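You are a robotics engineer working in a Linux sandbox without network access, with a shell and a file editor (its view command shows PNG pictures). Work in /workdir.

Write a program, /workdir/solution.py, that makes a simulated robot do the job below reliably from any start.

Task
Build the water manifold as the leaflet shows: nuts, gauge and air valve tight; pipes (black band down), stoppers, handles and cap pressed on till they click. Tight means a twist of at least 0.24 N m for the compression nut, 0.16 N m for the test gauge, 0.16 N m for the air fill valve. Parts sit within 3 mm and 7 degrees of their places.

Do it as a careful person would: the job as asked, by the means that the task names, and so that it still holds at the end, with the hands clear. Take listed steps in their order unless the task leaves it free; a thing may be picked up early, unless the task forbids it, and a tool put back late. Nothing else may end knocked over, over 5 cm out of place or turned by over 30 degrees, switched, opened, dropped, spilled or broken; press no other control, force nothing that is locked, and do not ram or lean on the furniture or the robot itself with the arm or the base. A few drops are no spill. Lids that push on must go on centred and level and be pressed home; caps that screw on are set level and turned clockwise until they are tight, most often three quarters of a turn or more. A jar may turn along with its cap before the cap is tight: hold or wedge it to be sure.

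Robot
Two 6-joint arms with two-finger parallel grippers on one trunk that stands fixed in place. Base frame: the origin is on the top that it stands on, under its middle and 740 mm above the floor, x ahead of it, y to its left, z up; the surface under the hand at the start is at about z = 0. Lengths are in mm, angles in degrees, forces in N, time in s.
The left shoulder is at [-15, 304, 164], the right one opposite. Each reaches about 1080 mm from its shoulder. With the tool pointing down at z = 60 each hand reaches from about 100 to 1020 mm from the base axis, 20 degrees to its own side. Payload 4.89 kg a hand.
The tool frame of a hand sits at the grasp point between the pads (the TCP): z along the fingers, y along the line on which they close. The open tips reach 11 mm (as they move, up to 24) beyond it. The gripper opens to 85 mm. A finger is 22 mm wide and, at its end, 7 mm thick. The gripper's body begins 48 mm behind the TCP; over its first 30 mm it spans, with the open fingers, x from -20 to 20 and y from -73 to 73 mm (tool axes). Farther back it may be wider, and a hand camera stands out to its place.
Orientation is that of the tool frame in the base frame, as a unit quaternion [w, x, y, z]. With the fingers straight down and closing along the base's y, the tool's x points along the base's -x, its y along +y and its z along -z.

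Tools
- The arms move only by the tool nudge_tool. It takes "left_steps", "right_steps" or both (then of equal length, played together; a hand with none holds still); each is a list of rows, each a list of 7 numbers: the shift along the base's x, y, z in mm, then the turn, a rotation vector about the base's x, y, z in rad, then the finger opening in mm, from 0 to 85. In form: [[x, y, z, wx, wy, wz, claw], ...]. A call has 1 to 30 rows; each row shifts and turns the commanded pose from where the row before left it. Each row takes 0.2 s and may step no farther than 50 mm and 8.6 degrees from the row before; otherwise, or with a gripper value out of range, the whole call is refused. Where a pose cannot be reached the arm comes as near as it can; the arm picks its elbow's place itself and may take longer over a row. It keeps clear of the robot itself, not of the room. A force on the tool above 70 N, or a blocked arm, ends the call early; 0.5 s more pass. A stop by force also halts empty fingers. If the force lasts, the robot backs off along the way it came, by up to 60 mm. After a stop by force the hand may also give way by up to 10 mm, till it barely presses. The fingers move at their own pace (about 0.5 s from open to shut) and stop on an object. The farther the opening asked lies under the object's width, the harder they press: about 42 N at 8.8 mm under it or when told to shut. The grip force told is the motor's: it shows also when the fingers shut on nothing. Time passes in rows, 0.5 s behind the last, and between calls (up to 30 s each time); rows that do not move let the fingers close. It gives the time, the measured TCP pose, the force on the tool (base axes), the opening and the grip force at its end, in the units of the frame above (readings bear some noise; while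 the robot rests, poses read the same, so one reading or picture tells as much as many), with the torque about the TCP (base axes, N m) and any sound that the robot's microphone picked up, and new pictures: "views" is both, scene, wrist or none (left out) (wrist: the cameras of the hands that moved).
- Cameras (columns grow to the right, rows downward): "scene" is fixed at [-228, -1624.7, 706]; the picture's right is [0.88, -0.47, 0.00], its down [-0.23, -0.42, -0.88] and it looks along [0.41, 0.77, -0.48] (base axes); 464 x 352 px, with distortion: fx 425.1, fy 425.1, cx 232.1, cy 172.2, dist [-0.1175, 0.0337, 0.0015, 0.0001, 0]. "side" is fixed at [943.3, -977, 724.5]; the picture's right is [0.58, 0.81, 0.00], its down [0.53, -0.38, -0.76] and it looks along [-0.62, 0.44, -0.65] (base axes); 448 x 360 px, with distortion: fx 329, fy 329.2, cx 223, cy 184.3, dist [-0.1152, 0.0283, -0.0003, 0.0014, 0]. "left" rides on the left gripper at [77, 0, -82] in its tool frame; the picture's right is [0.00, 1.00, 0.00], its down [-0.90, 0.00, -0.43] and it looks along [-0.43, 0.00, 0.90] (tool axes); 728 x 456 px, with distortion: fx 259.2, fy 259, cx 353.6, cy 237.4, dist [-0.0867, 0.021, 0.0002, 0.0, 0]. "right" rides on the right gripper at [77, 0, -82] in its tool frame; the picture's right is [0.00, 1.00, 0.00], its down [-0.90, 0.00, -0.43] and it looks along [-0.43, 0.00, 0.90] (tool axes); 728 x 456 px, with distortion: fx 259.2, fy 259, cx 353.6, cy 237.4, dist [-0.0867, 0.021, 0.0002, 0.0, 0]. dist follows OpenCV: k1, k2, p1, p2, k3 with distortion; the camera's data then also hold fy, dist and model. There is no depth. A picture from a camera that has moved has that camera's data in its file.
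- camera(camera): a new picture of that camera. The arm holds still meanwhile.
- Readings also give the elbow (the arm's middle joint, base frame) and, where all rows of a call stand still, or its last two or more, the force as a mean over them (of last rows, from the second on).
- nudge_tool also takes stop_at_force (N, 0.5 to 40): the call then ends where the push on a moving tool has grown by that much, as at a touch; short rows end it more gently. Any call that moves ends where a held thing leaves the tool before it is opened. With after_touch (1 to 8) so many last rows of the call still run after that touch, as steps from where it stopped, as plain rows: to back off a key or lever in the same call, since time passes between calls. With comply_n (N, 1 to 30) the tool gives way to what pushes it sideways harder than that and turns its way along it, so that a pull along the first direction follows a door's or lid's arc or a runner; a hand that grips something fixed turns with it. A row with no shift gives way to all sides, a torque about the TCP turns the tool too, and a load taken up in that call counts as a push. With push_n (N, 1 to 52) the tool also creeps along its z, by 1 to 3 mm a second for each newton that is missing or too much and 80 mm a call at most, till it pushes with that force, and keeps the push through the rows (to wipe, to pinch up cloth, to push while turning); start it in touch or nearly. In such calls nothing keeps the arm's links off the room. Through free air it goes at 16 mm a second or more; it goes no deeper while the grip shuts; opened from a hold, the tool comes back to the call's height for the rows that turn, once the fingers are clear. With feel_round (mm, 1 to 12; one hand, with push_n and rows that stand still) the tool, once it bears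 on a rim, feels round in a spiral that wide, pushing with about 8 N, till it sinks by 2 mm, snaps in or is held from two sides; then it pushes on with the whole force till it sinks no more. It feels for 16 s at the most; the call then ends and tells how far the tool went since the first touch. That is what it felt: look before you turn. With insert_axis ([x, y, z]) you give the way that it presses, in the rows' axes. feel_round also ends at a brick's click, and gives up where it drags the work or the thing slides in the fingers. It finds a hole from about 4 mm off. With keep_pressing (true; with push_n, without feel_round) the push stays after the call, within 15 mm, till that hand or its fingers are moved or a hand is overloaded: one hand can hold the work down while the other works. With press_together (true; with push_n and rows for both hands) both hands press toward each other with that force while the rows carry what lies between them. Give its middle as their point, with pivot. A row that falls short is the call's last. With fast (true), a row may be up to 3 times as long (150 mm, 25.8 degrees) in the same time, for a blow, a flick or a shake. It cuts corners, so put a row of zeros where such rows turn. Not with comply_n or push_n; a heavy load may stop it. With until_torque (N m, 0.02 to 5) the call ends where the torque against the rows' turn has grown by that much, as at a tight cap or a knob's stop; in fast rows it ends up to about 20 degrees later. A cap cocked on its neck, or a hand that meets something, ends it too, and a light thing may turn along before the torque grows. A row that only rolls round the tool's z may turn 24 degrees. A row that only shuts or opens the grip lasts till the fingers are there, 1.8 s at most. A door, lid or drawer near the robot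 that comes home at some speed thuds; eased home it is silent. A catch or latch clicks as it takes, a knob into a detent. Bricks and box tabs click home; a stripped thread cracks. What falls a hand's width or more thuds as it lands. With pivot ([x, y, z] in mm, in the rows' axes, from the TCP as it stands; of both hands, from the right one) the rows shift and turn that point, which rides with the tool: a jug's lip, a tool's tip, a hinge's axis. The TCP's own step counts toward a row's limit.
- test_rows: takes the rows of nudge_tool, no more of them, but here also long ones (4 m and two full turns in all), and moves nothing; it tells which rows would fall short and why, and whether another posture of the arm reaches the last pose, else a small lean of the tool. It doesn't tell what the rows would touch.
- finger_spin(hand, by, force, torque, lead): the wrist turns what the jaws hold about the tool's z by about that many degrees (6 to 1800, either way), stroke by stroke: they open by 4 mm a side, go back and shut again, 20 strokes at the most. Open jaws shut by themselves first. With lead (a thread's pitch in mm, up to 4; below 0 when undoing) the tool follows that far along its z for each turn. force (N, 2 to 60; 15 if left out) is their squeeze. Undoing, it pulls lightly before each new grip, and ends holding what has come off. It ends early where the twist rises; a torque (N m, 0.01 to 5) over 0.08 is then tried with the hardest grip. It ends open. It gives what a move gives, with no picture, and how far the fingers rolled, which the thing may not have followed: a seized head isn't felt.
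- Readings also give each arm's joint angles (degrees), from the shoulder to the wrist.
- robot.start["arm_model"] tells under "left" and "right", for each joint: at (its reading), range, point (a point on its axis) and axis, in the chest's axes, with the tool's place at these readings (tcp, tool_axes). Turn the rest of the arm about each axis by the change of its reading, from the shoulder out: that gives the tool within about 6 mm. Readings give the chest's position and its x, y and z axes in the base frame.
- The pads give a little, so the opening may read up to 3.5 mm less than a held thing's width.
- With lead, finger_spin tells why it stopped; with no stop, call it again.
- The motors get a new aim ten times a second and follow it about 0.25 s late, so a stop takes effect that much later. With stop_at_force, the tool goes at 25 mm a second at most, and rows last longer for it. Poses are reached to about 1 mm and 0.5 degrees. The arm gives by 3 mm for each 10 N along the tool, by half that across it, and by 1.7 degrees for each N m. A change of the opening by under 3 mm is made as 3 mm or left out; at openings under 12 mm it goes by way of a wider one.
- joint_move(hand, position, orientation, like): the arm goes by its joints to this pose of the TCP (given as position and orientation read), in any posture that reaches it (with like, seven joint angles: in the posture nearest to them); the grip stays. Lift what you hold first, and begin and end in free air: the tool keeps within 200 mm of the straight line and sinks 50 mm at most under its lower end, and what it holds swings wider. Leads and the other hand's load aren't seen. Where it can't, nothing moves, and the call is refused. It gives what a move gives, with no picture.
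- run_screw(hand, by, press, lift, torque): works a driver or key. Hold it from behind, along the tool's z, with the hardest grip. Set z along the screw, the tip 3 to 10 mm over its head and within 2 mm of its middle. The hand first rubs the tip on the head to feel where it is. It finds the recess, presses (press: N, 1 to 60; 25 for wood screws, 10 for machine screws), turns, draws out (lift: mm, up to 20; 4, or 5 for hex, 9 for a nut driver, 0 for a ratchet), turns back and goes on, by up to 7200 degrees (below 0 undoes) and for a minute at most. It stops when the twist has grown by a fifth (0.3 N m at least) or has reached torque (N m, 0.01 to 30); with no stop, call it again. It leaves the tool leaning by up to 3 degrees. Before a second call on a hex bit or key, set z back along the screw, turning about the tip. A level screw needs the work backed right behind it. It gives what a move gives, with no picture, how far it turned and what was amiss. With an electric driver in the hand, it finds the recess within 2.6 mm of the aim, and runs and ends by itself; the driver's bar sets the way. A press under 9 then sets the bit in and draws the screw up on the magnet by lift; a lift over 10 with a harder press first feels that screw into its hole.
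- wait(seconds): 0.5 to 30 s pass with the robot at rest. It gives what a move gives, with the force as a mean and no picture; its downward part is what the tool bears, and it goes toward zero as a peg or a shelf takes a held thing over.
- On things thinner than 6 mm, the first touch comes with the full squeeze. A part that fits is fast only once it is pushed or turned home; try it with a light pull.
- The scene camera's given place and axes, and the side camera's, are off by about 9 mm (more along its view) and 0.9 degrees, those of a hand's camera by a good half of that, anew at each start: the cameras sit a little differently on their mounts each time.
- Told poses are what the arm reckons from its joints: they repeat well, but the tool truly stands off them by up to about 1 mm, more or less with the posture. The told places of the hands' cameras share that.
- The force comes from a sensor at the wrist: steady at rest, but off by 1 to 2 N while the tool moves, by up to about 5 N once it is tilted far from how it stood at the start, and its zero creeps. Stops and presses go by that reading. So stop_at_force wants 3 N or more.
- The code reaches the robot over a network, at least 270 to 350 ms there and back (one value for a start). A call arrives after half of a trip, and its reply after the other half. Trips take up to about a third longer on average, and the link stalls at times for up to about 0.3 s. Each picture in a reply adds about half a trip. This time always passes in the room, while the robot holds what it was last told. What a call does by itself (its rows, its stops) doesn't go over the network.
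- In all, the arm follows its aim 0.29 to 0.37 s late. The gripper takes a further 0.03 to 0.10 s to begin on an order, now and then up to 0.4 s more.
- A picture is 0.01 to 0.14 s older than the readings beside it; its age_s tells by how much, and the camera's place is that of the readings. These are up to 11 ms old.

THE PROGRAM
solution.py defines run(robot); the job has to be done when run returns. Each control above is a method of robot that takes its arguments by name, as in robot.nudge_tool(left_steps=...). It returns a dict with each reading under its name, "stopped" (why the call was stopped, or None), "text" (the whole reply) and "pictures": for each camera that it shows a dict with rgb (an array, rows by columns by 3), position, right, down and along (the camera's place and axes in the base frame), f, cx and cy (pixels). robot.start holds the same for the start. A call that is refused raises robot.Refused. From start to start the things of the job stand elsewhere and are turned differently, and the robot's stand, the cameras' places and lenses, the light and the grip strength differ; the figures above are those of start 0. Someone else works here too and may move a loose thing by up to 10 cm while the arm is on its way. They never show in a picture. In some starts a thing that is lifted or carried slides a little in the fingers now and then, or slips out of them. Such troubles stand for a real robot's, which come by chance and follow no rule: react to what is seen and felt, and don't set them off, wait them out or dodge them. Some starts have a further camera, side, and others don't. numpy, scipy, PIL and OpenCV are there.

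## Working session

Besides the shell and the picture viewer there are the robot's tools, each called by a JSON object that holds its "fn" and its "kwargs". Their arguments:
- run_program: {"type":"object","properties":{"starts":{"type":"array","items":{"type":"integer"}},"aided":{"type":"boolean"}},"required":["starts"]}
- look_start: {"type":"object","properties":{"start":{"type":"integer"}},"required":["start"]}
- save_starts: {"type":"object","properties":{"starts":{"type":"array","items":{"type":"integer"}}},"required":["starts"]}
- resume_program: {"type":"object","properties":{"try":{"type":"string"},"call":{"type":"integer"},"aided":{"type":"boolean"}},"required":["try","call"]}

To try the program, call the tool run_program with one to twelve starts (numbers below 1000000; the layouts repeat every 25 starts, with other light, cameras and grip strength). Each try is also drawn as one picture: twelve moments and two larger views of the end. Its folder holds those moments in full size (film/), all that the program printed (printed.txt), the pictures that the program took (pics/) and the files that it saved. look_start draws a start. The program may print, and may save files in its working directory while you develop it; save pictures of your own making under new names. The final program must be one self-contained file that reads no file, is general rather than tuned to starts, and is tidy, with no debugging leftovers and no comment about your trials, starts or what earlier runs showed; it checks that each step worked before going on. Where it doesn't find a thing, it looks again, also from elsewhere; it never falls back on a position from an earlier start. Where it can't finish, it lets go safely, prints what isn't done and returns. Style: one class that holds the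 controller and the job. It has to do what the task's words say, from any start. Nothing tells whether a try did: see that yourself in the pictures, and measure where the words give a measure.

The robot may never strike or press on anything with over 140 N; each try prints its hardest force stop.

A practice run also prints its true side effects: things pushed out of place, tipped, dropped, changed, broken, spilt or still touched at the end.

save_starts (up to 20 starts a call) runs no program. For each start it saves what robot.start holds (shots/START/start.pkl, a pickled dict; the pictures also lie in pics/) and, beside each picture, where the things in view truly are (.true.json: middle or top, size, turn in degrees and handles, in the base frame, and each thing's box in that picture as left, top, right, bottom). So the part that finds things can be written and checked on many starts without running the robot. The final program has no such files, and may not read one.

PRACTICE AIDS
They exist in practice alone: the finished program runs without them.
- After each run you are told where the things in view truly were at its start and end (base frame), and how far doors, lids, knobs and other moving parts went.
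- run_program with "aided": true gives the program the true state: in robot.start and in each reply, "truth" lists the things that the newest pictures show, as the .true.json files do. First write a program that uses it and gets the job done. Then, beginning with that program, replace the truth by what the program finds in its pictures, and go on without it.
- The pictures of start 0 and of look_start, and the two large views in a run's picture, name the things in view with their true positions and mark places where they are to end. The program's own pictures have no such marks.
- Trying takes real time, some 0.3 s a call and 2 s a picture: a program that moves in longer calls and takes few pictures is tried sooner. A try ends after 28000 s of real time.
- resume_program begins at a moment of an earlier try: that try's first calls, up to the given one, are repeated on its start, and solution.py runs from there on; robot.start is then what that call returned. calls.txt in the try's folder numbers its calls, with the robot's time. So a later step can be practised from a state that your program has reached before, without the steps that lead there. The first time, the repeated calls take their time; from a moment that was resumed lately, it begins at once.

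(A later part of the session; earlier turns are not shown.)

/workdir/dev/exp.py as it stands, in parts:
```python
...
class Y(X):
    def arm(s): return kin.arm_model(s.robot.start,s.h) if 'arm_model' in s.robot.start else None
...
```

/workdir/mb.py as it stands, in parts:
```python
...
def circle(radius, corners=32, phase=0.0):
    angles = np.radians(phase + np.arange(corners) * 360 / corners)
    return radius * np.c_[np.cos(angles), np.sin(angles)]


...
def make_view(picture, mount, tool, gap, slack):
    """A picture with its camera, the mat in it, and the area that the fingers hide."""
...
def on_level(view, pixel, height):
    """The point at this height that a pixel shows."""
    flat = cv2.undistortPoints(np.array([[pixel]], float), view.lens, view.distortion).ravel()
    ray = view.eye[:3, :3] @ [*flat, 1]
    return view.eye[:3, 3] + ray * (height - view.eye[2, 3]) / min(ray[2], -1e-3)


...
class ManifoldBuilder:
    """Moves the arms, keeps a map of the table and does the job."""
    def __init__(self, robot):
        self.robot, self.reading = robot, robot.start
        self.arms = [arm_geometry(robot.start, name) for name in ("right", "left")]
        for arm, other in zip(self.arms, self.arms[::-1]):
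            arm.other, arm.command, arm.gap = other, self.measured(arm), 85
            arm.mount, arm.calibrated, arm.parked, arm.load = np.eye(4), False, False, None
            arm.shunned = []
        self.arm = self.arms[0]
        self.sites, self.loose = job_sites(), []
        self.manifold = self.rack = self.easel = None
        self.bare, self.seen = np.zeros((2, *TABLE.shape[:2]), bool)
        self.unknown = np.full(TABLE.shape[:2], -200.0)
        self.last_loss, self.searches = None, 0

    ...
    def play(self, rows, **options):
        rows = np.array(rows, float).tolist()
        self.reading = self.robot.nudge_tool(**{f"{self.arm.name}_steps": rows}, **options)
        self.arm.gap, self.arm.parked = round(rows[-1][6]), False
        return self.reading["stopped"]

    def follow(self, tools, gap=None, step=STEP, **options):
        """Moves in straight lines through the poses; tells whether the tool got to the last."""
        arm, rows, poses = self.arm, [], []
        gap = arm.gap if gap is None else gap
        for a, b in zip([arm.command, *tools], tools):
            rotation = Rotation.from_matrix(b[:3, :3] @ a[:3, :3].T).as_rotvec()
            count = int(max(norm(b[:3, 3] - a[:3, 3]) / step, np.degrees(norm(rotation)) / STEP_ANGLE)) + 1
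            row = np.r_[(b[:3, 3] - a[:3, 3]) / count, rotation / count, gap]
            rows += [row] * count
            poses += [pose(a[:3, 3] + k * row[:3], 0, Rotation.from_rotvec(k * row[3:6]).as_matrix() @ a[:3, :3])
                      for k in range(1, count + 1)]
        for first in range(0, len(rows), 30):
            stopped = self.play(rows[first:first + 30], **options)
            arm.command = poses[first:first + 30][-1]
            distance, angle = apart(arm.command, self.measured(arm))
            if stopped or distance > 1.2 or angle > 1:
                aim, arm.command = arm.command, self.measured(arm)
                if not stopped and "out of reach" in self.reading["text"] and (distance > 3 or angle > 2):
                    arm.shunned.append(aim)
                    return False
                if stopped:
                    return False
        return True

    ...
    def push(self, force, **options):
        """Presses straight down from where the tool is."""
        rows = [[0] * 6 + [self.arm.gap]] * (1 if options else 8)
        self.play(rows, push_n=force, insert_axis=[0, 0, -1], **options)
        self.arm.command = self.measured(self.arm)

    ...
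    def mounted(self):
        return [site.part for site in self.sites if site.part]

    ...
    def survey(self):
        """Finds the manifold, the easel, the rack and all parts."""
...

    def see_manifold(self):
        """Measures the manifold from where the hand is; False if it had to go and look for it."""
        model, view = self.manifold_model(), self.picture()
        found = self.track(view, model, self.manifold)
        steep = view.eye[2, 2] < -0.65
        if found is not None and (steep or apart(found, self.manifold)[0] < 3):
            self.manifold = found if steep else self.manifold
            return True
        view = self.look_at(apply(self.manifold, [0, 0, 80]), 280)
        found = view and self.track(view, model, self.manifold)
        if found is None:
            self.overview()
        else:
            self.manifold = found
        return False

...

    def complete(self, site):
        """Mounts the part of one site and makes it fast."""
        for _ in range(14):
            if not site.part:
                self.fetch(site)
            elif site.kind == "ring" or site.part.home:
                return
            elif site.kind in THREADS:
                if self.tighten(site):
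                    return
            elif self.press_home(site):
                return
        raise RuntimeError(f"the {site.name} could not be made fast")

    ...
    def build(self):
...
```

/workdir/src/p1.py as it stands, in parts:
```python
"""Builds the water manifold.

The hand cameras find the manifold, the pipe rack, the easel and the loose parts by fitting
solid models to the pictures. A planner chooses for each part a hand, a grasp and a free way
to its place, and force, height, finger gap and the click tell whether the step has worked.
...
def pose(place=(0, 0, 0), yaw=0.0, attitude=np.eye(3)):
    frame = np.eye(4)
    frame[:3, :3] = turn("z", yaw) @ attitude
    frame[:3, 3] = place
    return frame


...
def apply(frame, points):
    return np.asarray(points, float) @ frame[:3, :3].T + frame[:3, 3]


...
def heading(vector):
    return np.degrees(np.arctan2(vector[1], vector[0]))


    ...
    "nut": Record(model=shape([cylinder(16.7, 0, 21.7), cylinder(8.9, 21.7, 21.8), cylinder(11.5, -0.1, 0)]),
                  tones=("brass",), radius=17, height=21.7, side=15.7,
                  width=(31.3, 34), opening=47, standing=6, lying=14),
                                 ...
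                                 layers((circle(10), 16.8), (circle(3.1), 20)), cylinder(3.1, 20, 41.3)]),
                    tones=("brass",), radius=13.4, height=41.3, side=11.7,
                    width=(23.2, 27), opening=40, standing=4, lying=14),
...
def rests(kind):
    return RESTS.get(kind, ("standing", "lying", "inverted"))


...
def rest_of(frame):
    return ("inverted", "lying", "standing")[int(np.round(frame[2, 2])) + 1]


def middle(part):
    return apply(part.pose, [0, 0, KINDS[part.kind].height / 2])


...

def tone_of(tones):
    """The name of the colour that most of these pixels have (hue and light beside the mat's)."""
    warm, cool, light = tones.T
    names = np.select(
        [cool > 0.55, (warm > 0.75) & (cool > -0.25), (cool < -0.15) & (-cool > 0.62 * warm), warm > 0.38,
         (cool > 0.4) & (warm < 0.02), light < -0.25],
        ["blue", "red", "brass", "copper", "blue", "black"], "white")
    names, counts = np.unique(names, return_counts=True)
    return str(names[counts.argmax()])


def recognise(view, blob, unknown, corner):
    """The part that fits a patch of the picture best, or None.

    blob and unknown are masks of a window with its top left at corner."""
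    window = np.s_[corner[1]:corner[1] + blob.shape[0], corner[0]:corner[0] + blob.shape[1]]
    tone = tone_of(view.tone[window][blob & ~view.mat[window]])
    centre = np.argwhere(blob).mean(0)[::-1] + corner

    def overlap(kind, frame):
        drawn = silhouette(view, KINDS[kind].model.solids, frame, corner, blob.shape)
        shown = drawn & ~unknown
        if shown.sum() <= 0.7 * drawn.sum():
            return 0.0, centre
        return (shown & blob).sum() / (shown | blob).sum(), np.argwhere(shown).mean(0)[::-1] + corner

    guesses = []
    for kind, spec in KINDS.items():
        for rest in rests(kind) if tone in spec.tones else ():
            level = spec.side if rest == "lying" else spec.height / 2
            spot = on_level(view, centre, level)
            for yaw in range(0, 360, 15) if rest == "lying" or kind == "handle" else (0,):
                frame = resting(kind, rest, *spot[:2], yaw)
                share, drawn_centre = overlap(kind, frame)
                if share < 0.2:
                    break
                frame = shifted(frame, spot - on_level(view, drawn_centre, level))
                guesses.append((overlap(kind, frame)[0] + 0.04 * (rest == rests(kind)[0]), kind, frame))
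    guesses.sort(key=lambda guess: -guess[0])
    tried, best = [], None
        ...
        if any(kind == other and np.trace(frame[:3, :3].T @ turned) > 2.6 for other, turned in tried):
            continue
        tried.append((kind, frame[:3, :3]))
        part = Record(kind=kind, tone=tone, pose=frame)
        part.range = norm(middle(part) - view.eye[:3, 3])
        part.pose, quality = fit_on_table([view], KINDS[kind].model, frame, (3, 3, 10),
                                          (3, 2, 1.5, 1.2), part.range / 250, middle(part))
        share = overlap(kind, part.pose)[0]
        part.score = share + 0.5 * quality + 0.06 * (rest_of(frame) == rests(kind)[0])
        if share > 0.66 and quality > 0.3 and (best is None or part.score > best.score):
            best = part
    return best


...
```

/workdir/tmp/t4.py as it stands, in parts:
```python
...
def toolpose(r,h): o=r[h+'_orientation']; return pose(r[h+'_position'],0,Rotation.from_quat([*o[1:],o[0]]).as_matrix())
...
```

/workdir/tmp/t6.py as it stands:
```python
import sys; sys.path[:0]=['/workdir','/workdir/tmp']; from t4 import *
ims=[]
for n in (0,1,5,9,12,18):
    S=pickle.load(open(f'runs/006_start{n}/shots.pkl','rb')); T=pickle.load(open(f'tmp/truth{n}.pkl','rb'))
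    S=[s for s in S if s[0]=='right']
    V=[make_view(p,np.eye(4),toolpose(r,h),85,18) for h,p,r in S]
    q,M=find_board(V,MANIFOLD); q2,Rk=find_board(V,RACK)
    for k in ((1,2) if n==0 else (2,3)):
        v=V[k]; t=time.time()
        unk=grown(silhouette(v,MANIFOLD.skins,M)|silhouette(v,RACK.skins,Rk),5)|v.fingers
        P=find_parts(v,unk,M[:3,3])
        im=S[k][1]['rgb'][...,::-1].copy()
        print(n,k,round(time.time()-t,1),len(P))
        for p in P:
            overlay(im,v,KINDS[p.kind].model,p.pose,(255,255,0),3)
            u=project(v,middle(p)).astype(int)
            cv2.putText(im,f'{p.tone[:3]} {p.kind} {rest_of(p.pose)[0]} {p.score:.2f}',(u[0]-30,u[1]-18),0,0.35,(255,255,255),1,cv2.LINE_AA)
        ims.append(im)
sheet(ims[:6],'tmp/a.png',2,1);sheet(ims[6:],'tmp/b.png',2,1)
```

View /workdir/tmp/a.png

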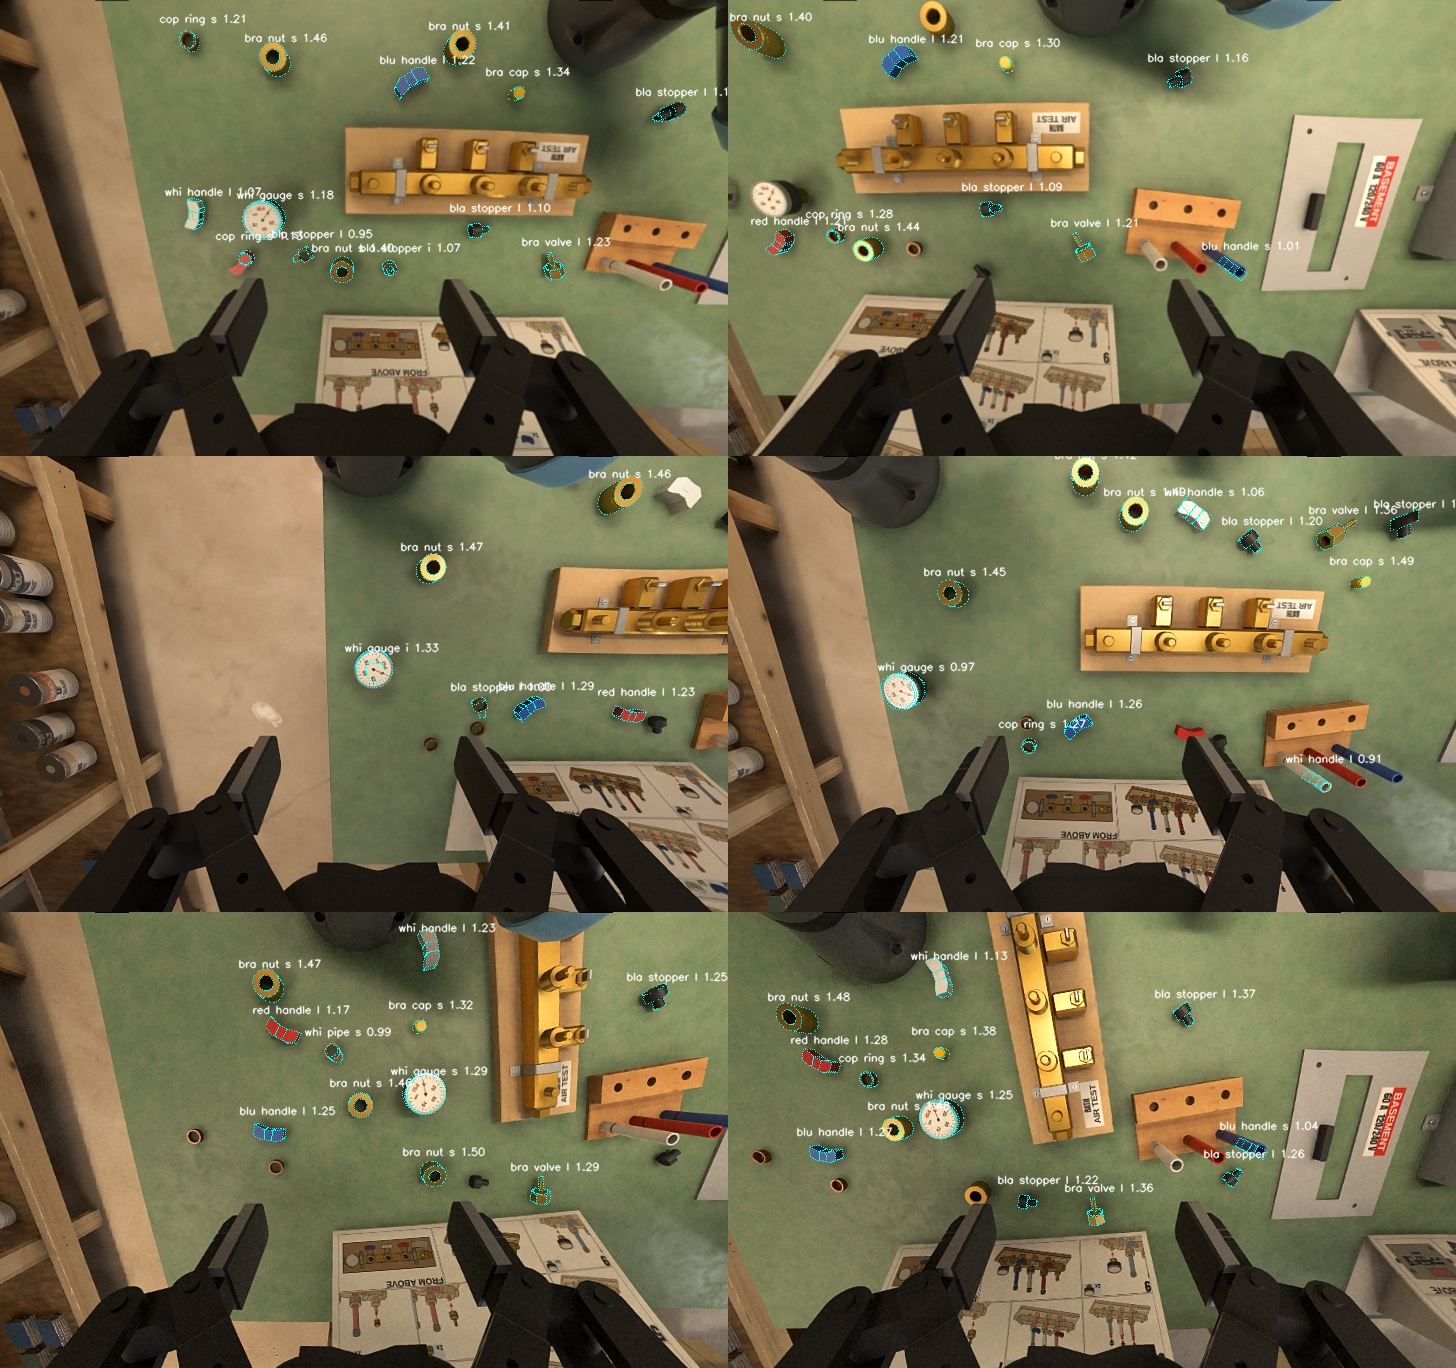

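View /workdir/tmp/b.png

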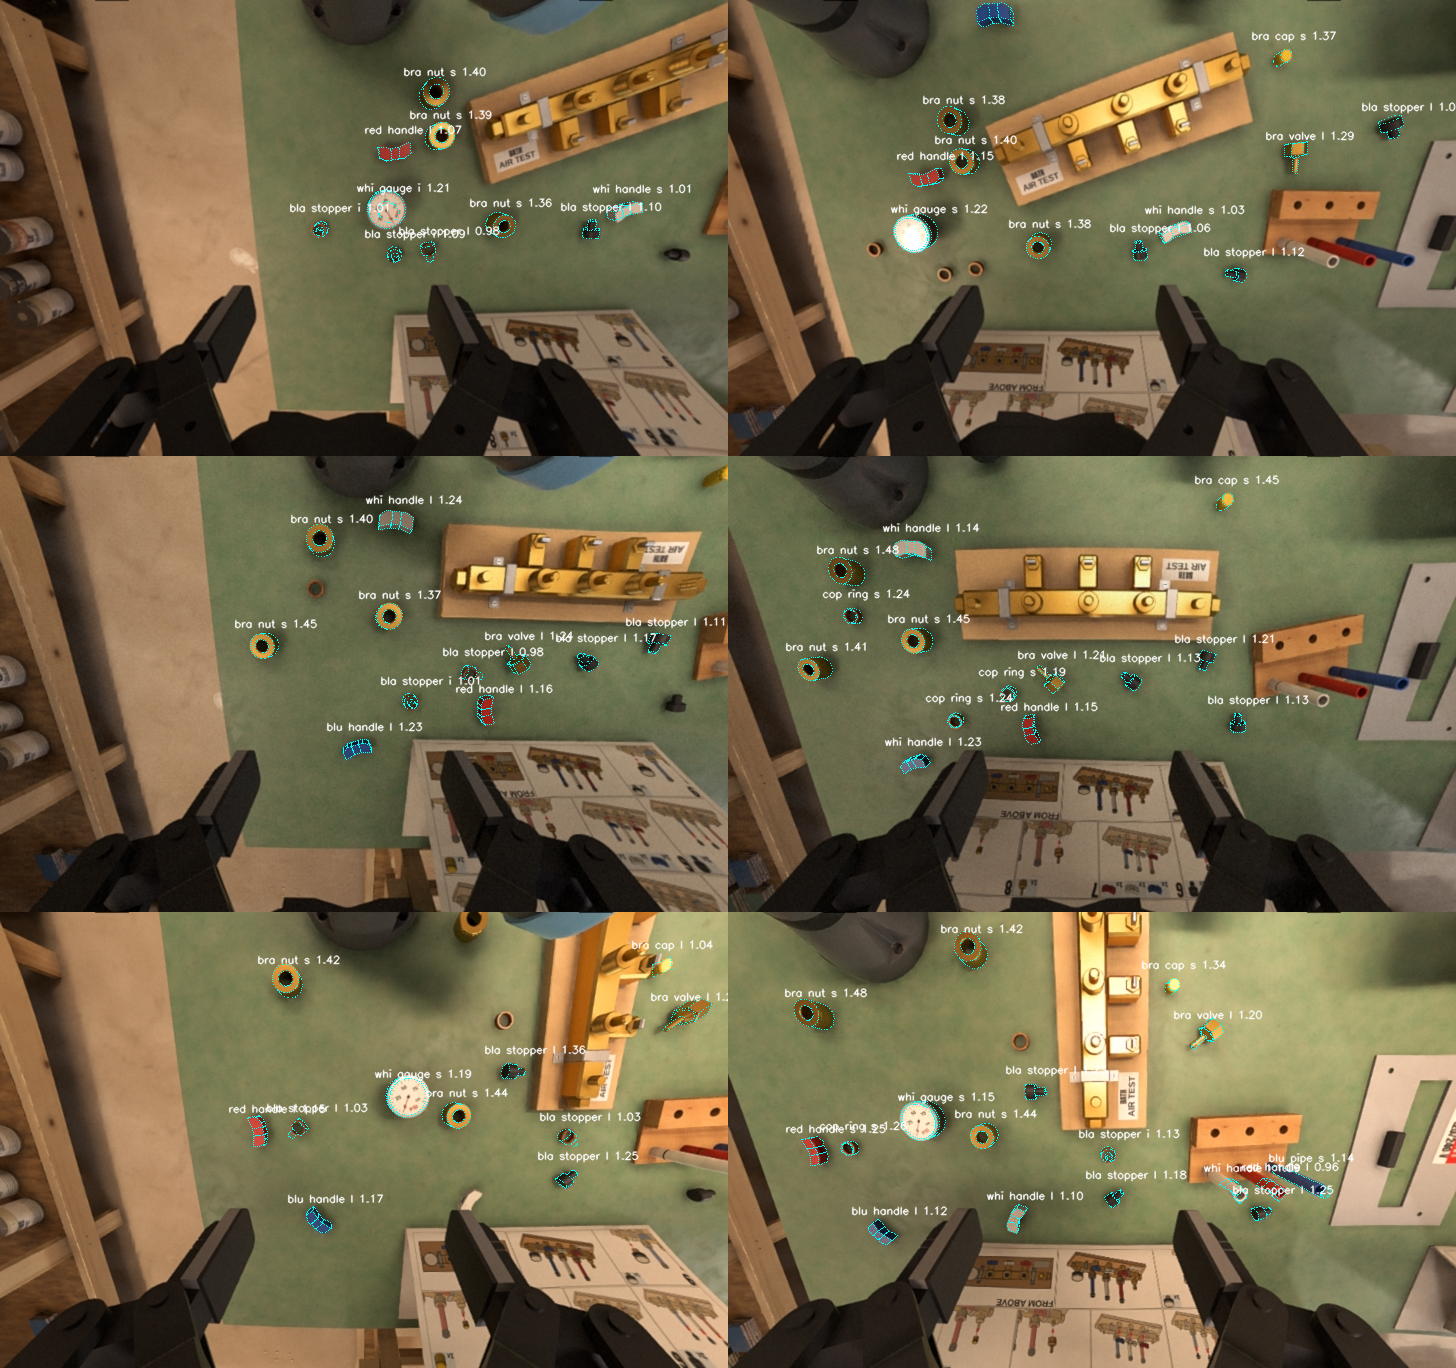

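```bash
cd /workdir && cat > tmp/t7.py <<'E'
import sys; sys.path[:0]=['/workdir','/workdir/tmp']; from t4 import *
import mb, glob
rows=[]
def cls(name):
    for k,v in (('ring','ring'),('nut','nut'),('stopper','stopper')):
        if k in name: return v
    if 'handle' in name: return name.split()[0]
sets=[(n,f'runs/006_start{n}/shots.pkl') for n in (0,1,5,9,12,18)]+[(1,p) for p in glob.glob('runs/007_*/shots.pkl')+glob.glob('runs/008_*/shots.pkl')]
for n,path in sets:
    S=pickle.load(open(path,'rb')); T=pickle.load(open(f'tmp/truth{n}.pkl','rb'))
    for s in S[:8]:
        h,p,r=s[:3]
        try: v=make_view(p,np.eye(4),toolpose(r,h),85,18)
        except Exception as e: print(path,e); continue
        count, labels, stats, centres = cv2.connectedComponentsWithStats((~v.mat & ~v.fingers).astype(np.uint8))
        for l in range(1,count):
            if not 40<stats[l][4]<3000: continue
            spot=on_level(v,centres[l],8)
            d=[norm(spot[:2]-t['centre'][:2]) for t in T]; t=T[np.argmin(d)]
            dist=norm(spot-v.eye[:3,3])
            if min(d)<16 and cls(t['name']) and dist<600:
                rows.append((cls(t['name']),path,dist,v.tone[labels==l]))
pickle.dump(rows,open('tmp/tones.pkl','wb'))
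print(len(rows))
E
python3 tmp/t7.py; cat > tmp/t8.py <<'E'
import pickle,numpy as np,cv2
rows=pickle.load(open('tmp/tones.pkl','rb'))
col={'ring':(0,128,255),'nut':(0,220,220),'stopper':(0,0,0),'red':(0,0,255),'blue':(255,0,0),'white':(150,150,150)}
im=np.full((700,1500,3),255,np.uint8)
for c,p,d,t in rows:
    w=np.exp(t[:,2]); 
    a=np.average(t,0,w)
    # mean colour in linear terms
    lin=np.exp(np.c_[t[:,0]+t[:,2],t[:,2],t[:,1]+t[:,2]]).mean(0); m=np.log([lin[0]/lin[1],lin[2]/lin[1],lin[1]])
    cv2.circle(im,(int(200+m[0]*350),int(350-m[1]*350)),3,col[c],-1)
    cv2.circle(im,(int(950+m[0]*350),int(250-m[2]*250)),3,col[c],-1)
for x in np.arange(-0.4,1.5,0.2):
    for o in (200,950): cv2.line(im,(int(o+x*350),0),(int(o+x*350),700),(210,210,210)); cv2.putText(im,f'{x:.1f}',(int(o+x*350),690),0,0.4,(0,0,0))
for y in np.arange(-1.6,1,0.2):
    cv2.line(im,(0,int(350-y*350)),(740,int(350-y*350)),(210,210,210)); cv2.putText(im,f'{y:.1f}',(0,int(350-y*350)),0,0.4,(0,0,0))
    cv2.line(im,(760,int(250-y*250)),(1500,int(250-y*250)),(210,210,210)); cv2.putText(im,f'{y:.1f}',(760,int(250-y*250)),0,0.4,(0,0,0))
cv2.imwrite('tmp/a.png',im)
E
python3 tmp/t8.py
```

```text
750
```

View /workdir/tmp/a.png

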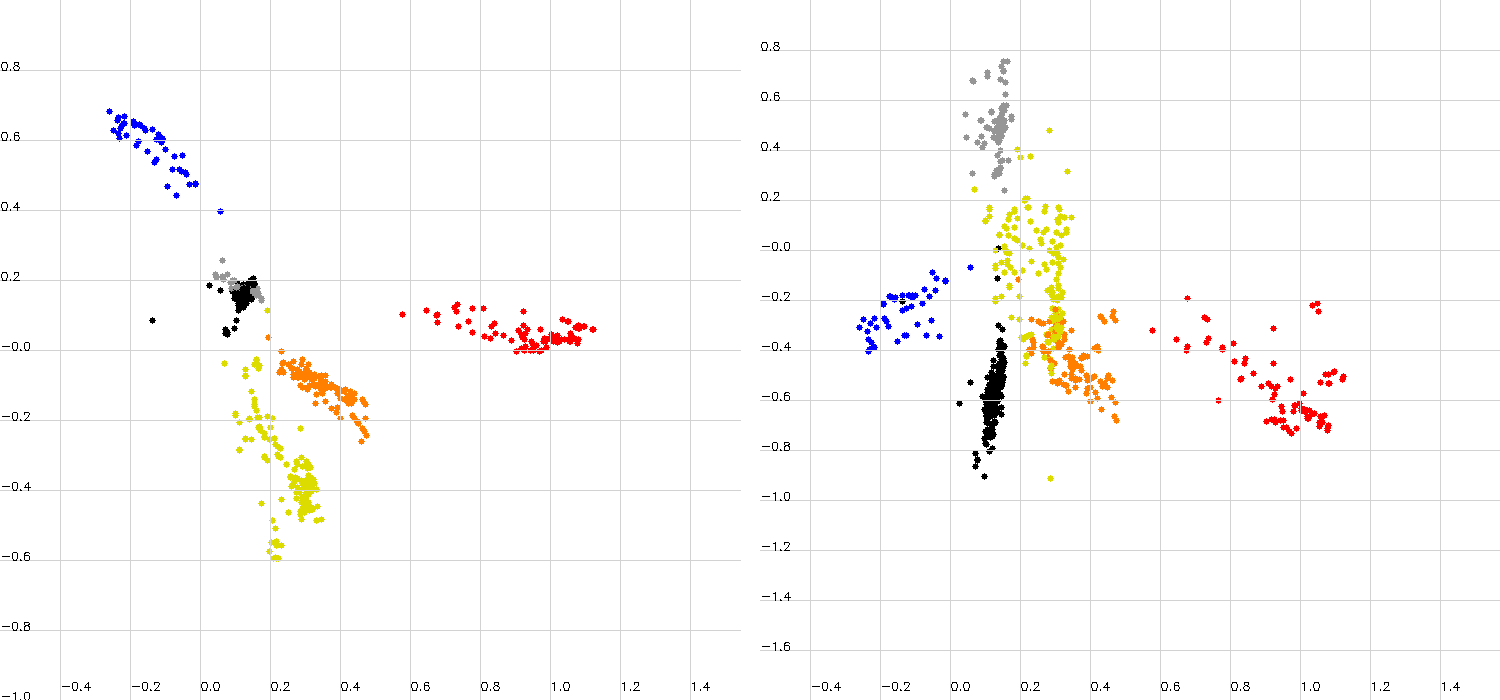

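```bash
cd /workdir && cat > tmp/t8.py <<'E'
import pickle,numpy as np,cv2
rows=pickle.load(open('tmp/tones.pkl','rb'))
from collections import defaultdict
D=defaultdict(list)
for c,p,d,t in rows:
    m=t.mean(0); ch=m[:2]-[0.12,0.17]
    D[c].append((np.hypot(*ch),np.degrees(np.arctan2(ch[1],ch[0])),m[2],np.percentile(t[:,2],75)))
for c,v in D.items():
    print(c,len(v)); print(np.percentile(v,[0,2,10,50,90,98,100],axis=0).T.round(2))
E
python3 tmp/t8.py
```

```text
stopper 246
[[ 0.0000e+00  1.0000e-02  1.0000e-02  3.0000e-02  5.0000e-02  1.3000e-01
   2.7000e-01]
 [-1.7950e+02 -1.6691e+02 -1.2163e+02 -8.2190e+01  2.8960e+01  1.6731e+02
   1.7822e+02]
 [-9.1000e-01 -8.4000e-01 -7.3000e-01 -6.0000e-01 -4.6000e-01 -3.6000e-01
  -5.0000e-02]
 [-8.7000e-01 -7.8000e-01 -5.7000e-01 -4.5000e-01 -2.9000e-01 -1.8000e-01
   2.1000e-01]]
nut 167
[[ 2.2000e-01  4.1000e-01  4.5000e-01  5.8000e-01  6.9000e-01  7.7000e-01
   7.8000e-01]
 [-1.0362e+02 -8.3900e+01 -8.1790e+01 -7.4240e+01 -7.1250e+01 -6.8840e+01
  -6.1250e+01]
 [-1.1200e+00 -5.3000e-01 -4.2000e-01 -2.0000e-01 -1.0000e-02  2.2000e-01
   2.8000e-01]
 [-5.2000e-01 -3.7000e-01 -2.7000e-01  2.3000e-01  5.2000e-01  6.7000e-01
   7.7000e-01]]
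ring 113
[[ 1.600e-01  2.400e-01  2.900e-01  4.000e-01  5.400e-01  5.800e-01
   6.000e-01]
 [-6.576e+01 -6.304e+01 -5.851e+01 -5.231e+01 -4.668e+01 -4.443e+01
  -4.404e+01]
 [-7.700e-01 -7.600e-01 -6.800e-01 -5.200e-01 -3.200e-01 -2.600e-01
  -1.300e-01]
 [-5.700e-01 -4.800e-01 -3.700e-01 -2.000e-01 -2.000e-02  2.000e-02
   5.000e-02]]
blue 48
[[ 2.4000e-01  3.3000e-01  3.7000e-01  5.1000e-01  5.8000e-01  6.1000e-01
   6.3000e-01]
 [ 1.1047e+02  1.1456e+02  1.1839e+02  1.2291e+02  1.2828e+02  1.3060e+02
   1.3074e+02]
 [-4.7000e-01 -4.6000e-01 -4.3000e-01 -2.7000e-01 -1.8000e-01 -1.3000e-01
  -1.0000e-01]
 [-2.6000e-01 -2.6000e-01 -2.4000e-01 -9.0000e-02 -1.0000e-02  6.0000e-02
   1.1000e-01]]
white 88
[[ 0.0000e+00  0.0000e+00  1.0000e-02  3.0000e-02  4.0000e-02  8.0000e-02
   9.0000e-02]
 [-1.7920e+02 -5.7750e+01 -2.1850e+01  5.1000e+00  1.4808e+02  1.5762e+02
   1.6789e+02]
 [ 1.9000e-01  2.4000e-01  2.7000e-01  4.7000e-01  6.8000e-01  7.3000e-01
   7.3000e-01]
 [ 4.5000e-01  4.8000e-01  5.5000e-01  6.3000e-01  8.2000e-01  8.8000e-01
   9.3000e-01]]
red 88
[[  0.52   0.55   0.65   0.88   0.96   0.97   0.99]
 [-12.33 -12.18 -11.5   -9.23  -6.04  -4.71  -4.62]
 [ -0.8   -0.78  -0.76  -0.66  -0.4   -0.27  -0.25]
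 [ -0.69  -0.66  -0.63  -0.46  -0.2   -0.11  -0.03]]
```

```bash
cd /workdir && python3 - <<'E'
s=open('src/p1.py').read()
old=s[s.index("def tone_of(tones):"):s.index("def recognise(")]
new='''def tone_of(tones):
    """The name of the mean colour of pixels, given by their hue and light beside the mat's."""
    warm, cool, light = tones.mean(0) - [0.12, 0.17, 0]
    if np.hypot(warm, cool) < 0.17:
        return "white" if light > -0.05 else "black"
    return ("blue", "brass", "copper", "red", "blue")[np.searchsorted([-140, -65, -28, 55], heading([warm, cool]))]


'''
s=s.replace(old,new)
s=s.replace("""        for rest in rests(kind) if tone in spec.tones else ():
            level =""","""        for rest in rests(kind) if tone in spec.tones else ():
            if (kind, rest, tone) == ("gauge", "inverted", "white"):
                continue
            level =""")
s=s.replace("""tones=("brass",), radius=17,""","""tones=("brass", "copper"), radius=17,""").replace("""tones=("brass",), radius=13.4,""","""tones=("brass", "copper"), radius=13.4,""")
open('src/p1.py','w').write(s)
E
cat src/p1.py src/p2.py > mb.py; python3 tmp/t6.py >/dev/null; python3 - <<'E'
import pickle,numpy as np
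S=pickle.load(open('/workdir/runs/009_start51/shots.pkl','rb')); print(len(S))
for s in S: print(len(s),s[0],s[2][s[0]+'_position'],s[2][s[0]+'_finger_gap'])
print(pickle.load(open('/workdir/tmp/cal51.pkl','rb')))
E
```

```text
31
3 right [298.5, -39.4, 174.7] 85.3
3 right [268.1, 59.7, 138.4] 85.3
3 right [274.9, -11.4, 165.4] 85.3
3 right [293.1, -26.1, 137.5] 85.3
3 right [475.7, 171.3, 132.7] 35.3
3 right [476.3, 171.2, 52.7] 14.7
3 right [288.0, 9.7, 134.0] 14.7
3 right [471.4, 221.2, 131.6] 35.7
3 right [471.6, 220.0, 51.8] 14.7
3 right [289.9, 73.7, 131.5] 14.7
3 right [466.2, 271.4, 132.3] 35.7
3 right [465.9, 270.3, 51.8] 14.7
3 right [290.1, -55.8, 132.5] 14.7
3 right [419.6, -243.8, 81.4] 34.4
3 right [420.2, -244.7, 26.6] 20.4
3 right [289.9, 10.0, 189.2] 20.4
3 right [290.3, 10.1, 112.9] 20.4
3 right [290.3, 10.1, 112.9] 30.4
3 right [130.3, -90.9, 87.7] 48.3
3 right [130.5, -90.5, 32.5] 31.5
3 right [290.5, 10.4, 194.0] 31.5
3 right [290.1, 10.7, 111.6] 31.5
3 right [290.1, 10.6, 111.5] 44.3
3 right [300.1, 14.2, 91.2] 39.7
3 right [300.5, 6.2, 91.1] 34.0
3 right [300.8, 6.0, 91.2] 31.5
3 right [300.0, 6.1, 91.6] 31.3
3 right [299.5, 6.4, 91.6] 31.3
3 right [299.1, 6.7, 91.3] 31.5
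3 right [299.5, 9.7, 92.1] 31.3
3 right [300.7, 10.9, 86.6] 32.3
(array([2.84728468e+00, 1.48752801e+00, 5.22362254e+00, 4.63486254e-03,
       8.61876643e-04, 2.14396554e-02]), array([[-5.28224192e-03,  9.99986049e-01,  0.00000000e+00,
         2.77691236e+02],
       [-9.99986049e-01, -5.28224192e-03,  0.00000000e+00,
         9.76397044e+00],
       [ 0.00000000e+00,  0.00000000e+00,  1.00000000e+00,
         0.00000000e+00],
       [ 0.00000000e+00,  0.00000000e+00,  0.00000000e+00,
         1.00000000e+00]]))
```

View /workdir/tmp/b.png

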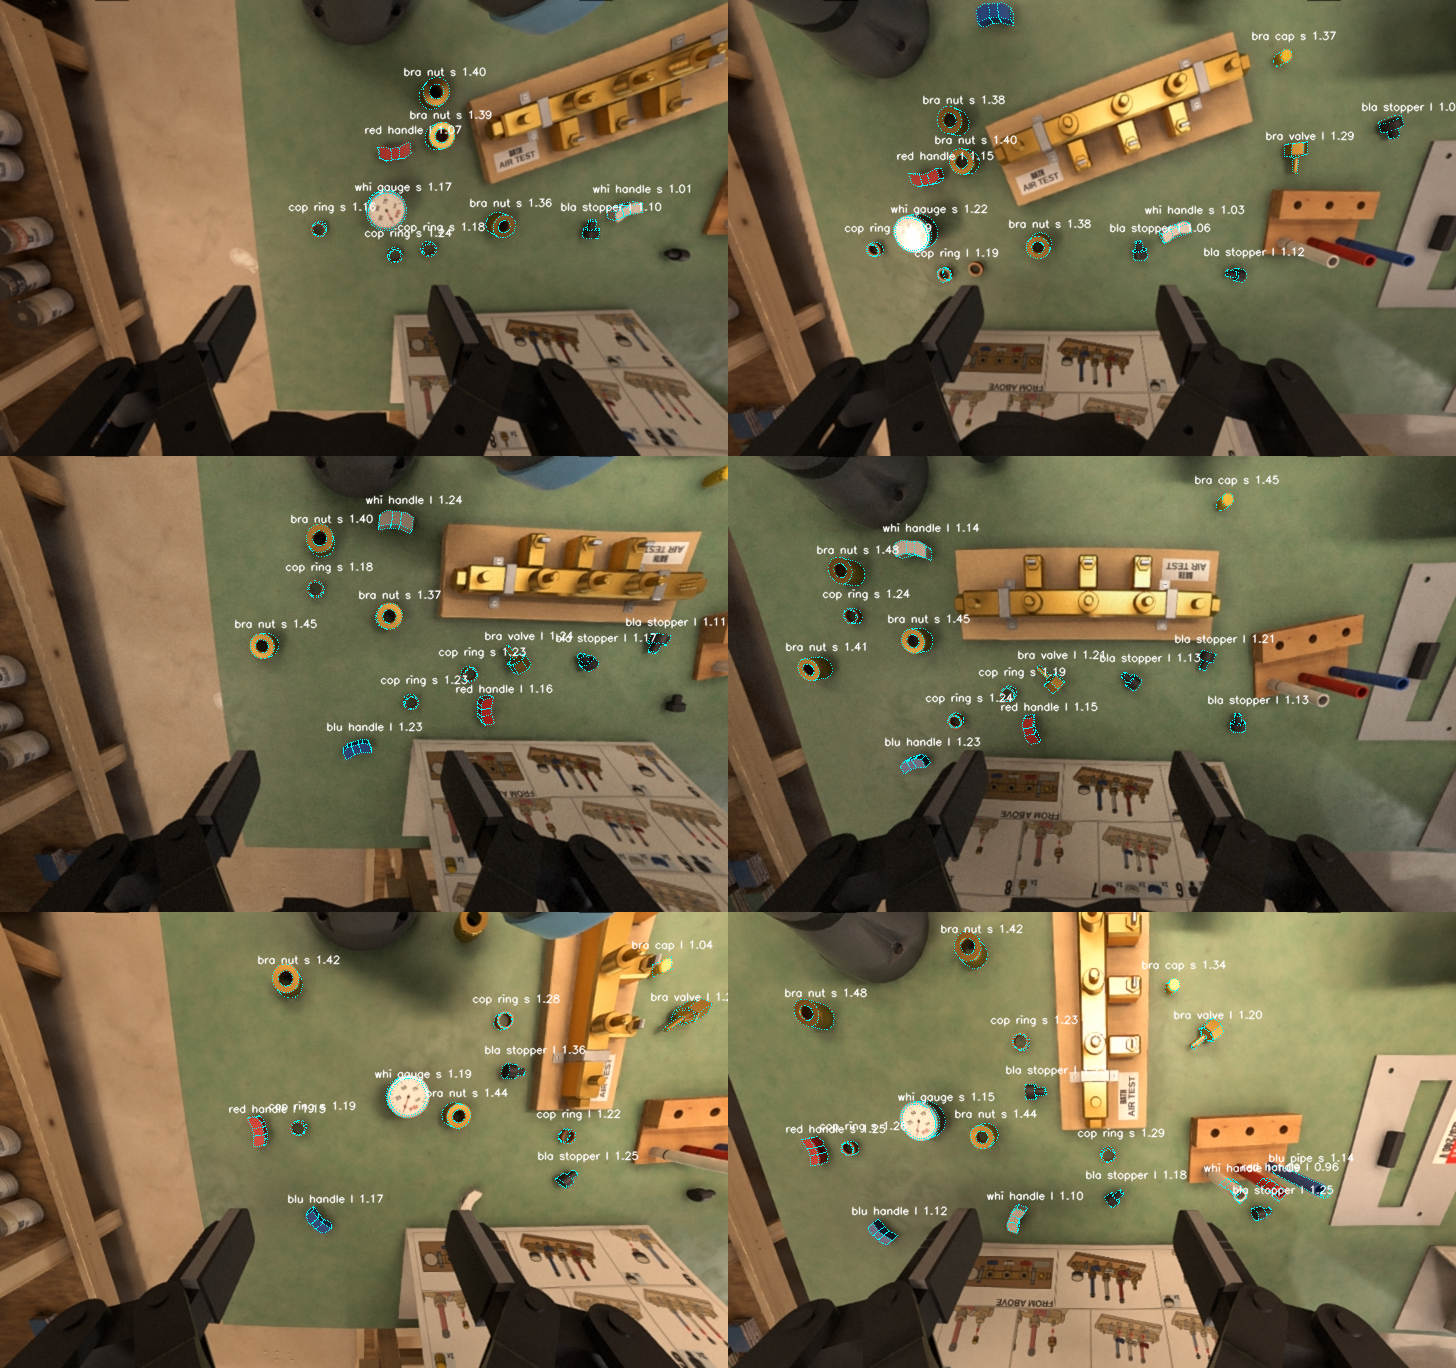

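```bash
cd /workdir && df -h . | tail -1 && du -sh runs && ls runs/009_start51/pics | head -8 && head -c 1200 runs/009_start51/calls.txt && python3 - <<'E'
s=open('src/p1.py').read()
s=s.replace("part.score = share + 0.5 * quality + 0.06 * (rest_of(frame) == rests(kind)[0])","part.score = share + 0.5 * quality + part.range / 2500 * (rest_of(frame) == rests(kind)[0])")
open('src/p1.py','w').write(s)
E
cat > src/tail.py <<'E'


# ================================================================ development tail
import pickle
import sys
import time
import traceback

MODE = "@MODE@"


def short(frame):
    return None if frame is None else f"[{frame[0, 3]:.1f} {frame[1, 3]:.1f} {frame[2, 3]:.1f} yaw {heading(frame[:, 0]):.1f}]"


def describe(part):
    axis = part.pose[:, 2] if rest_of(part.pose) == "lying" else part.pose[:, 0]
    return f"{part.tone} {part.kind} {rest_of(part.pose)} {middle(part)[:2].round(1)} dir {heading(axis):.0f} r{part.range:.0f} s{part.score:.2f}"


def tool_text(tool):
    tilt = np.degrees(np.arctan2(tool[2, 0], -tool[2, 2]))
    return f"[{tool[0, 3]:.1f} {tool[1, 3]:.1f} {tool[2, 3]:.1f}] yaw {heading(tool[:, 1]) - 90:.0f} tilt {tilt:.0f}"


class Spy:
    def __init__(self, robot):
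        self.robot, self.start, self.Refused, self.count = robot, robot.start, robot.Refused, 0
        self.live = not hasattr(robot, "replay")
        self.tape = open("tape.pkl", "wb") if self.live else None
        self.keep("start", {}, robot.start)

    def keep(self, name, arguments, reply):
        if self.live:
            reply = dict(reply)
            reply["pictures"] = {k: {**p, "rgb": cv2.imencode(".png", p["rgb"])[1]} for k, p in reply.get("pictures", {}).items()}
            pickle.dump((name, arguments, reply), self.tape)
            self.tape.flush()

    def nudge_tool(self, **arguments):
        reply = self.robot.nudge_tool(**arguments)
        self.count += 1
        self.keep("nudge_tool", arguments, reply)
        hand = "left" if "left_steps" in arguments else "right"
        w, x, y, z = reply[f"{hand}_orientation"]
        tool = pose(reply[f"{hand}_position"], 0, Rotation.from_quat([x, y, z, w]).as_matrix())
        rows = arguments[f"{hand}_steps"]
        options = " ".join(f"{k}={v}" for k, v in arguments.items() if k not in ("left_steps", "right_steps", "pivot", "insert_axis"))
        note = ""
        if reply.get("heard"):
            note += f" HEARD {reply['heard']}"
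        if reply["stopped"]:
            note += f" STOP {reply['stopped'][:90]}"
        if "out of reach" in reply["text"]:
            note += " REACH " + reply["text"][reply["text"].index("out of reach") - 30:][:220].replace("\n", " ")
        print(f"   #{self.count} t{reply['clock']:.0f} {hand[0]} {len(rows)}r g{rows[-1][6]:.0f} {options} -> {tool_text(tool)} gap {reply[hand + '_finger_gap']}"
              f" F {reply[hand + '_contact_force']} Tz {reply[hand + '_torque'][2]}{note}")
        return reply

    def camera(self, **arguments):
        reply = self.robot.camera(**arguments)
        self.count += 1
        self.keep("camera", arguments, reply)
        print(f"   #{self.count} picture")
        return reply


def brief(value):
    if isinstance(value, Record):
        fields = vars(value)
        if "entry" in fields:
            return value.name
        if "group" in fields:
            return (f"plan {value.arm.name} direct={value.direct} cost={fields.get('cost', 0):.1f} w={value.group.width} "
                    f"{describe(value.part)} tool {tool_text(value.tool)}" + ("" if value.direct else f" rest {short(value.rest)} {rest_of(value.rest)}"))
        if "sweep" in fields:
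            return f"strokes {value.arm.name} tilt {value.tilt} centre {value.centre} sweep {value.sweep}"
        if "kind" in fields:
            return describe(value)
        return fields.get("name", "view")
    if isinstance(value, np.ndarray) and value.shape == (4, 4):
        return short(value)
    if isinstance(value, np.ndarray):
        return str(value.round(0))
    if isinstance(value, (list, tuple)):
        return f"{len(value)} items"
    return "fn" if callable(value) else str(value)


def traced(name):
    method = getattr(ManifoldBuilder, name)

    def wrapper(self, *arguments, **options):
        print(f"> {name}({', '.join(map(brief, arguments))})")
        began = time.process_time()
        result = method(self, *arguments, **options)
        print(f"< {name} = {brief(result)} cpu {time.process_time() - began:.1f}")
        if name in ("calibrate", "see_manifold"):
            print("  manifold", short(self.manifold), "mount", self.arm.mount[:3, 3].round(2),
                  np.degrees(Rotation.from_matrix(self.arm.mount[:3, :3]).as_rotvec()).round(2))
        if name == "measure":
            print("  measured", describe(arguments[0]))
        if name == "survey":
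            report(self)
            save_state(self, "survey.pkl")
        if name == "complete":
            save_state(self, f"state_{self.robot.count}.pkl")
        return result

    setattr(ManifoldBuilder, name, wrapper)


def save_state(self, name):
    if self.robot.live:
        with open(name, "wb") as file:
            pickle.dump({k: v for k, v in vars(self).items() if k != "robot"}, file)


def report(self):
    print("manifold", short(self.manifold), "rack", short(self.rack), "easel", short(self.easel))
    for part in sorted(self.loose, key=lambda part: part.kind):
        print("    ", describe(part))


for traced_name in ("survey overview calibrate search see_manifold plan stroke_plan measure take put_down bring lead_home "
                    "insert press_home tighten complete park track").split():
    traced(traced_name)


def run(robot):
    console = sys.stdout
    if not hasattr(robot, "replay"):
        sys.stdout = open("log.txt", "w", buffering=1)
    builder = ManifoldBuilder(Spy(robot))
    try:
        if MODE == "survey":
            builder.survey()
        else:
            builder.build()
    except Exception:
        traceback.print_exc(file=sys.stdout)
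    report(builder)
    save_state(builder, "end.pkl")
    sys.stdout = console
    print("calls", builder.robot.count, "clock", builder.reading.get("clock"), "mounted", len(builder.mounted()), "loose", len(builder.loose))
E
cat > mk.sh <<'E'
#!/bin/bash
# usage: mk.sh MODE
cd /workdir; cat src/p1.py src/p2.py > mb.py; (cat mb.py; sed "s/@MODE@/$1/" src/tail.py) > solution.py; python3 -c "import solution" && echo built $1
E
chmod +x mk.sh; ./mk.sh survey
```

```text
/dev/vda        252G  2.3G   79G   3% /
703M	runs
000_left.json
000_left.png
000_right.json
000_right.png
000_scene.json
000_scene.png
000_side.json
000_side.png
1 2.3 s nudge_tool
2 4.1 s nudge_tool
3 6.1 s nudge_tool
4 6.5 s camera
5 8.5 s nudge_tool
6 8.9 s camera
7 12.3 s nudge_tool
8 12.7 s camera
9 15.7 s nudge_tool
10 16.0 s camera
11 18.0 s nudge_tool
12 20.6 s nudge_tool
13 22.0 s nudge_tool
14 22.4 s camera
15 24.0 s nudge_tool
16 25.4 s nudge_tool
17 25.7 s camera
18 27.7 s nudge_tool
19 29.9 s nudge_tool
20 31.3 s nudge_tool
21 31.6 s camera
22 36.0 s nudge_tool
23 37.5 s nudge_tool
24 39.1 s nudge_tool
25 40.3 s nudge_tool
26 42.8 s nudge_tool
27 44.3 s nudge_tool
28 44.6 s camera
29 46.2 s nudge_tool
30 47.6 s nudge_tool
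31 48.0 s camera
32 49.9 s nudge_tool
33 52.2 s nudge_tool
34 53.6 s nudge_tool
35 54.0 s camera
36 62.8 s nudge_tool
37 64.2 s nudge_tool
38 65.8 s nudge_tool
39 67.1 s nudge_tool
40 69.7 s nudge_tool
41 71.1 s nudge_tool
42 71.4 s camera
43 73.0 s nudge_tool
44 74.4 s nudge_tool
45 74.7 s camera
46 76.7 s nudge_tool
47 79.8 s nudge_tool
48 81.2 s nudge_tool
49 81.5 s camera
50 90.6 s nudge_tool
51 92.1 s nudge_tool
52 93.7 s nudge_tool
53 94.9 s nudge_tool
54 96.9 s nudge_tool
55 98.5 s nudge_tool
56 98.8 s camera
57 100.5 s nudge_tool
58 101.9 s nudge_tool
59 102.2 s camera
60 104.4 s nudge_tool
61 107.0 s built survey
```

```bash
cd /workdir && cat > tmp/fake.py <<'E'
import sys,pickle,time; sys.path[:0]=['/workdir']
import numpy as np
from scipy.spatial.transform import Rotation
class Fake:
    replay=True
    class Refused(Exception): pass
    def __init__(s,n,start=None):
        s.start=start or pickle.load(open(f'/workdir/shots/{n}/start.pkl','rb')); s.r={k:v for k,v in s.start.items() if k not in('pictures','arm_model')}; s.r['clock']=0
        s.width=None
    def nudge_tool(s,left_steps=None,right_steps=None,pivot=None,**o):
        h='left' if left_steps else 'right'; rows=np.array(left_steps or right_steps)
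        assert 1<=len(rows)<=30
        p=np.array(s.r[h+'_position'],float); w,x,y,z=s.r[h+'_orientation']; R=Rotation.from_quat([x,y,z,w])
        c=None if pivot is None else p+pivot
        for row in rows:
            d=Rotation.from_rotvec(row[3:6]); q=p
            if c is None: p=p+row[:3]
            else: p=c+d.apply(p-c)+row[:3]; c=c+row[:3]
            roll=np.linalg.norm(np.cross(row[3:6],R.as_matrix()[:,2]))<2e-3
            assert np.linalg.norm(p-q)<=50 and np.degrees(np.linalg.norm(row[3:6]))<=(24 if roll else 8.6),(row,p-q)
            R=d*R
        x,y,z,w=R.as_quat(); s.r=dict(s.r); s.r[h+'_position']=p.round(1).tolist(); s.r[h+'_orientation']=np.round([w,x,y,z],3).tolist()
        s.r[h+'_finger_gap']=rows[-1][6] if s.width is None else max(s.width,rows[-1][6]); s.r['stopped']=None; s.r['text']=''; s.r['clock']+=0.9+0.2*len(rows)
        return s.r
    def camera(s,camera):
        s.r['clock']+=0.4
        return {'pictures':{camera:s.start['pictures'][camera]}}
if __name__=='__main__':
    import solution
    b=solution.ManifoldBuilder(solution.Spy(Fake(int(sys.argv[1]))))
    b.survey()
E
python3 tmp/fake.py 0 2>&1 | tail -40
```

```text
  manifold [280.1 -591.8 0.0 yaw -90.3] mount [-0.01  3.55 -7.42] [ 0.01 -0.04 -0.02]
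   #18 t40 r 12r g85  -> [374.2 -311.7 275.6] yaw 0 tilt 10 gap 85.0 F [0.0, 0.0, 0.0] Tz 0.0
   #19 picture
   #20 t44 r 15r g85  -> [374.2 -931.7 275.6] yaw 0 tilt 10 gap 85.0 F [0.0, 0.0, 0.0] Tz 0.0
   #21 picture
> search(fn, 1)
   #22 t47 r 8r g85  -> [449.4 -591.7 254.6] yaw 0 tilt 0 gap 85.0 F [0.0, 0.0, 0.0] Tz 0.0
   #23 picture
   #24 t50 r 7r g85  -> [159.4 -591.7 254.6] yaw 0 tilt 0 gap 85.0 F [0.0, 0.0, 0.0] Tz 0.0
   #25 picture
   #26 t53 r 9r g85  -> [449.4 -391.7 254.6] yaw 0 tilt 0 gap 85.0 F [0.0, 0.0, 0.0] Tz 0.0
   #27 picture
   #28 t55 r 5r g85  -> [244.7 -391.7 229.2] yaw 0 tilt 20 gap 85.0 F [0.0, 0.0, 0.0] Tz 0.0
   #29 picture
   #30 t59 r 11r g85  -> [449.4 -811.7 254.6] yaw 0 tilt 0 gap 85.0 F [0.0, 0.0, 0.0] Tz 0.0
   #31 picture
   #32 t62 r 7r g85  -> [159.4 -811.7 254.6] yaw 0 tilt 0 gap 85.0 F [0.0, 0.0, 0.0] Tz 0.0
   #33 picture
   #34 t66 r 17r g85  -> [449.4 -211.7 254.6] yaw 0 tilt 0 gap 85.0 F [0.0, 0.0, 0.0] Tz 0.0
   #35 picture
   #36 t69 r 6r g85  -> [229.3 -269.1 229.2] yaw -30 tilt 20 gap 85.0 F [0.0, 0.0, 0.0] Tz 0.0
   #37 picture
   #38 t74 r 20r g85  -> [449.4 -1031.7 254.6] yaw 0 tilt 0 gap 85.0 F [0.0, 0.0, 0.0] Tz 0.0
   #39 picture
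   #40 t77 r 7r g85  -> [159.4 -1031.7 254.6] yaw 0 tilt 0 gap 85.0 F [0.0, 0.0, 0.0] Tz 0.0
   #41 picture
< search = False cpu 4.9
< survey = None cpu 13.0
manifold [280.1 -591.8 0.0 yaw -90.3] rack None easel [520.0 -590.0 0.0 yaw 0.0]
     brass cap standing [ 172.6 -529.1] dir 0 r563 s1.49
     white gauge standing [ 340.3 -873.3] dir 1 r448 s1.26
     blue handle standing [ 161.  -678.9] dir 123 r470 s1.25
     white handle lying [ 338.1 -989.7] dir -106 r464 s1.23
     red handle standing [ 414.1 -922.8] dir 137 r494 s1.20
     brass nut standing [ 119.8 -614.2] dir 1 r504 s1.56
     brass nut standing [ 135.2 -851.6] dir 1 r408 s1.43
     copper ring standing [ 106.9 -966.4] dir -0 r413 s1.29
     copper ring standing [ 402.5 -827.3] dir -0 r500 s1.47
     black stopper lying [ 362.6 -563.3] dir -85 r584 s1.28
     black stopper lying [ 460.8 -591.3] dir 39 r614 s1.36
```

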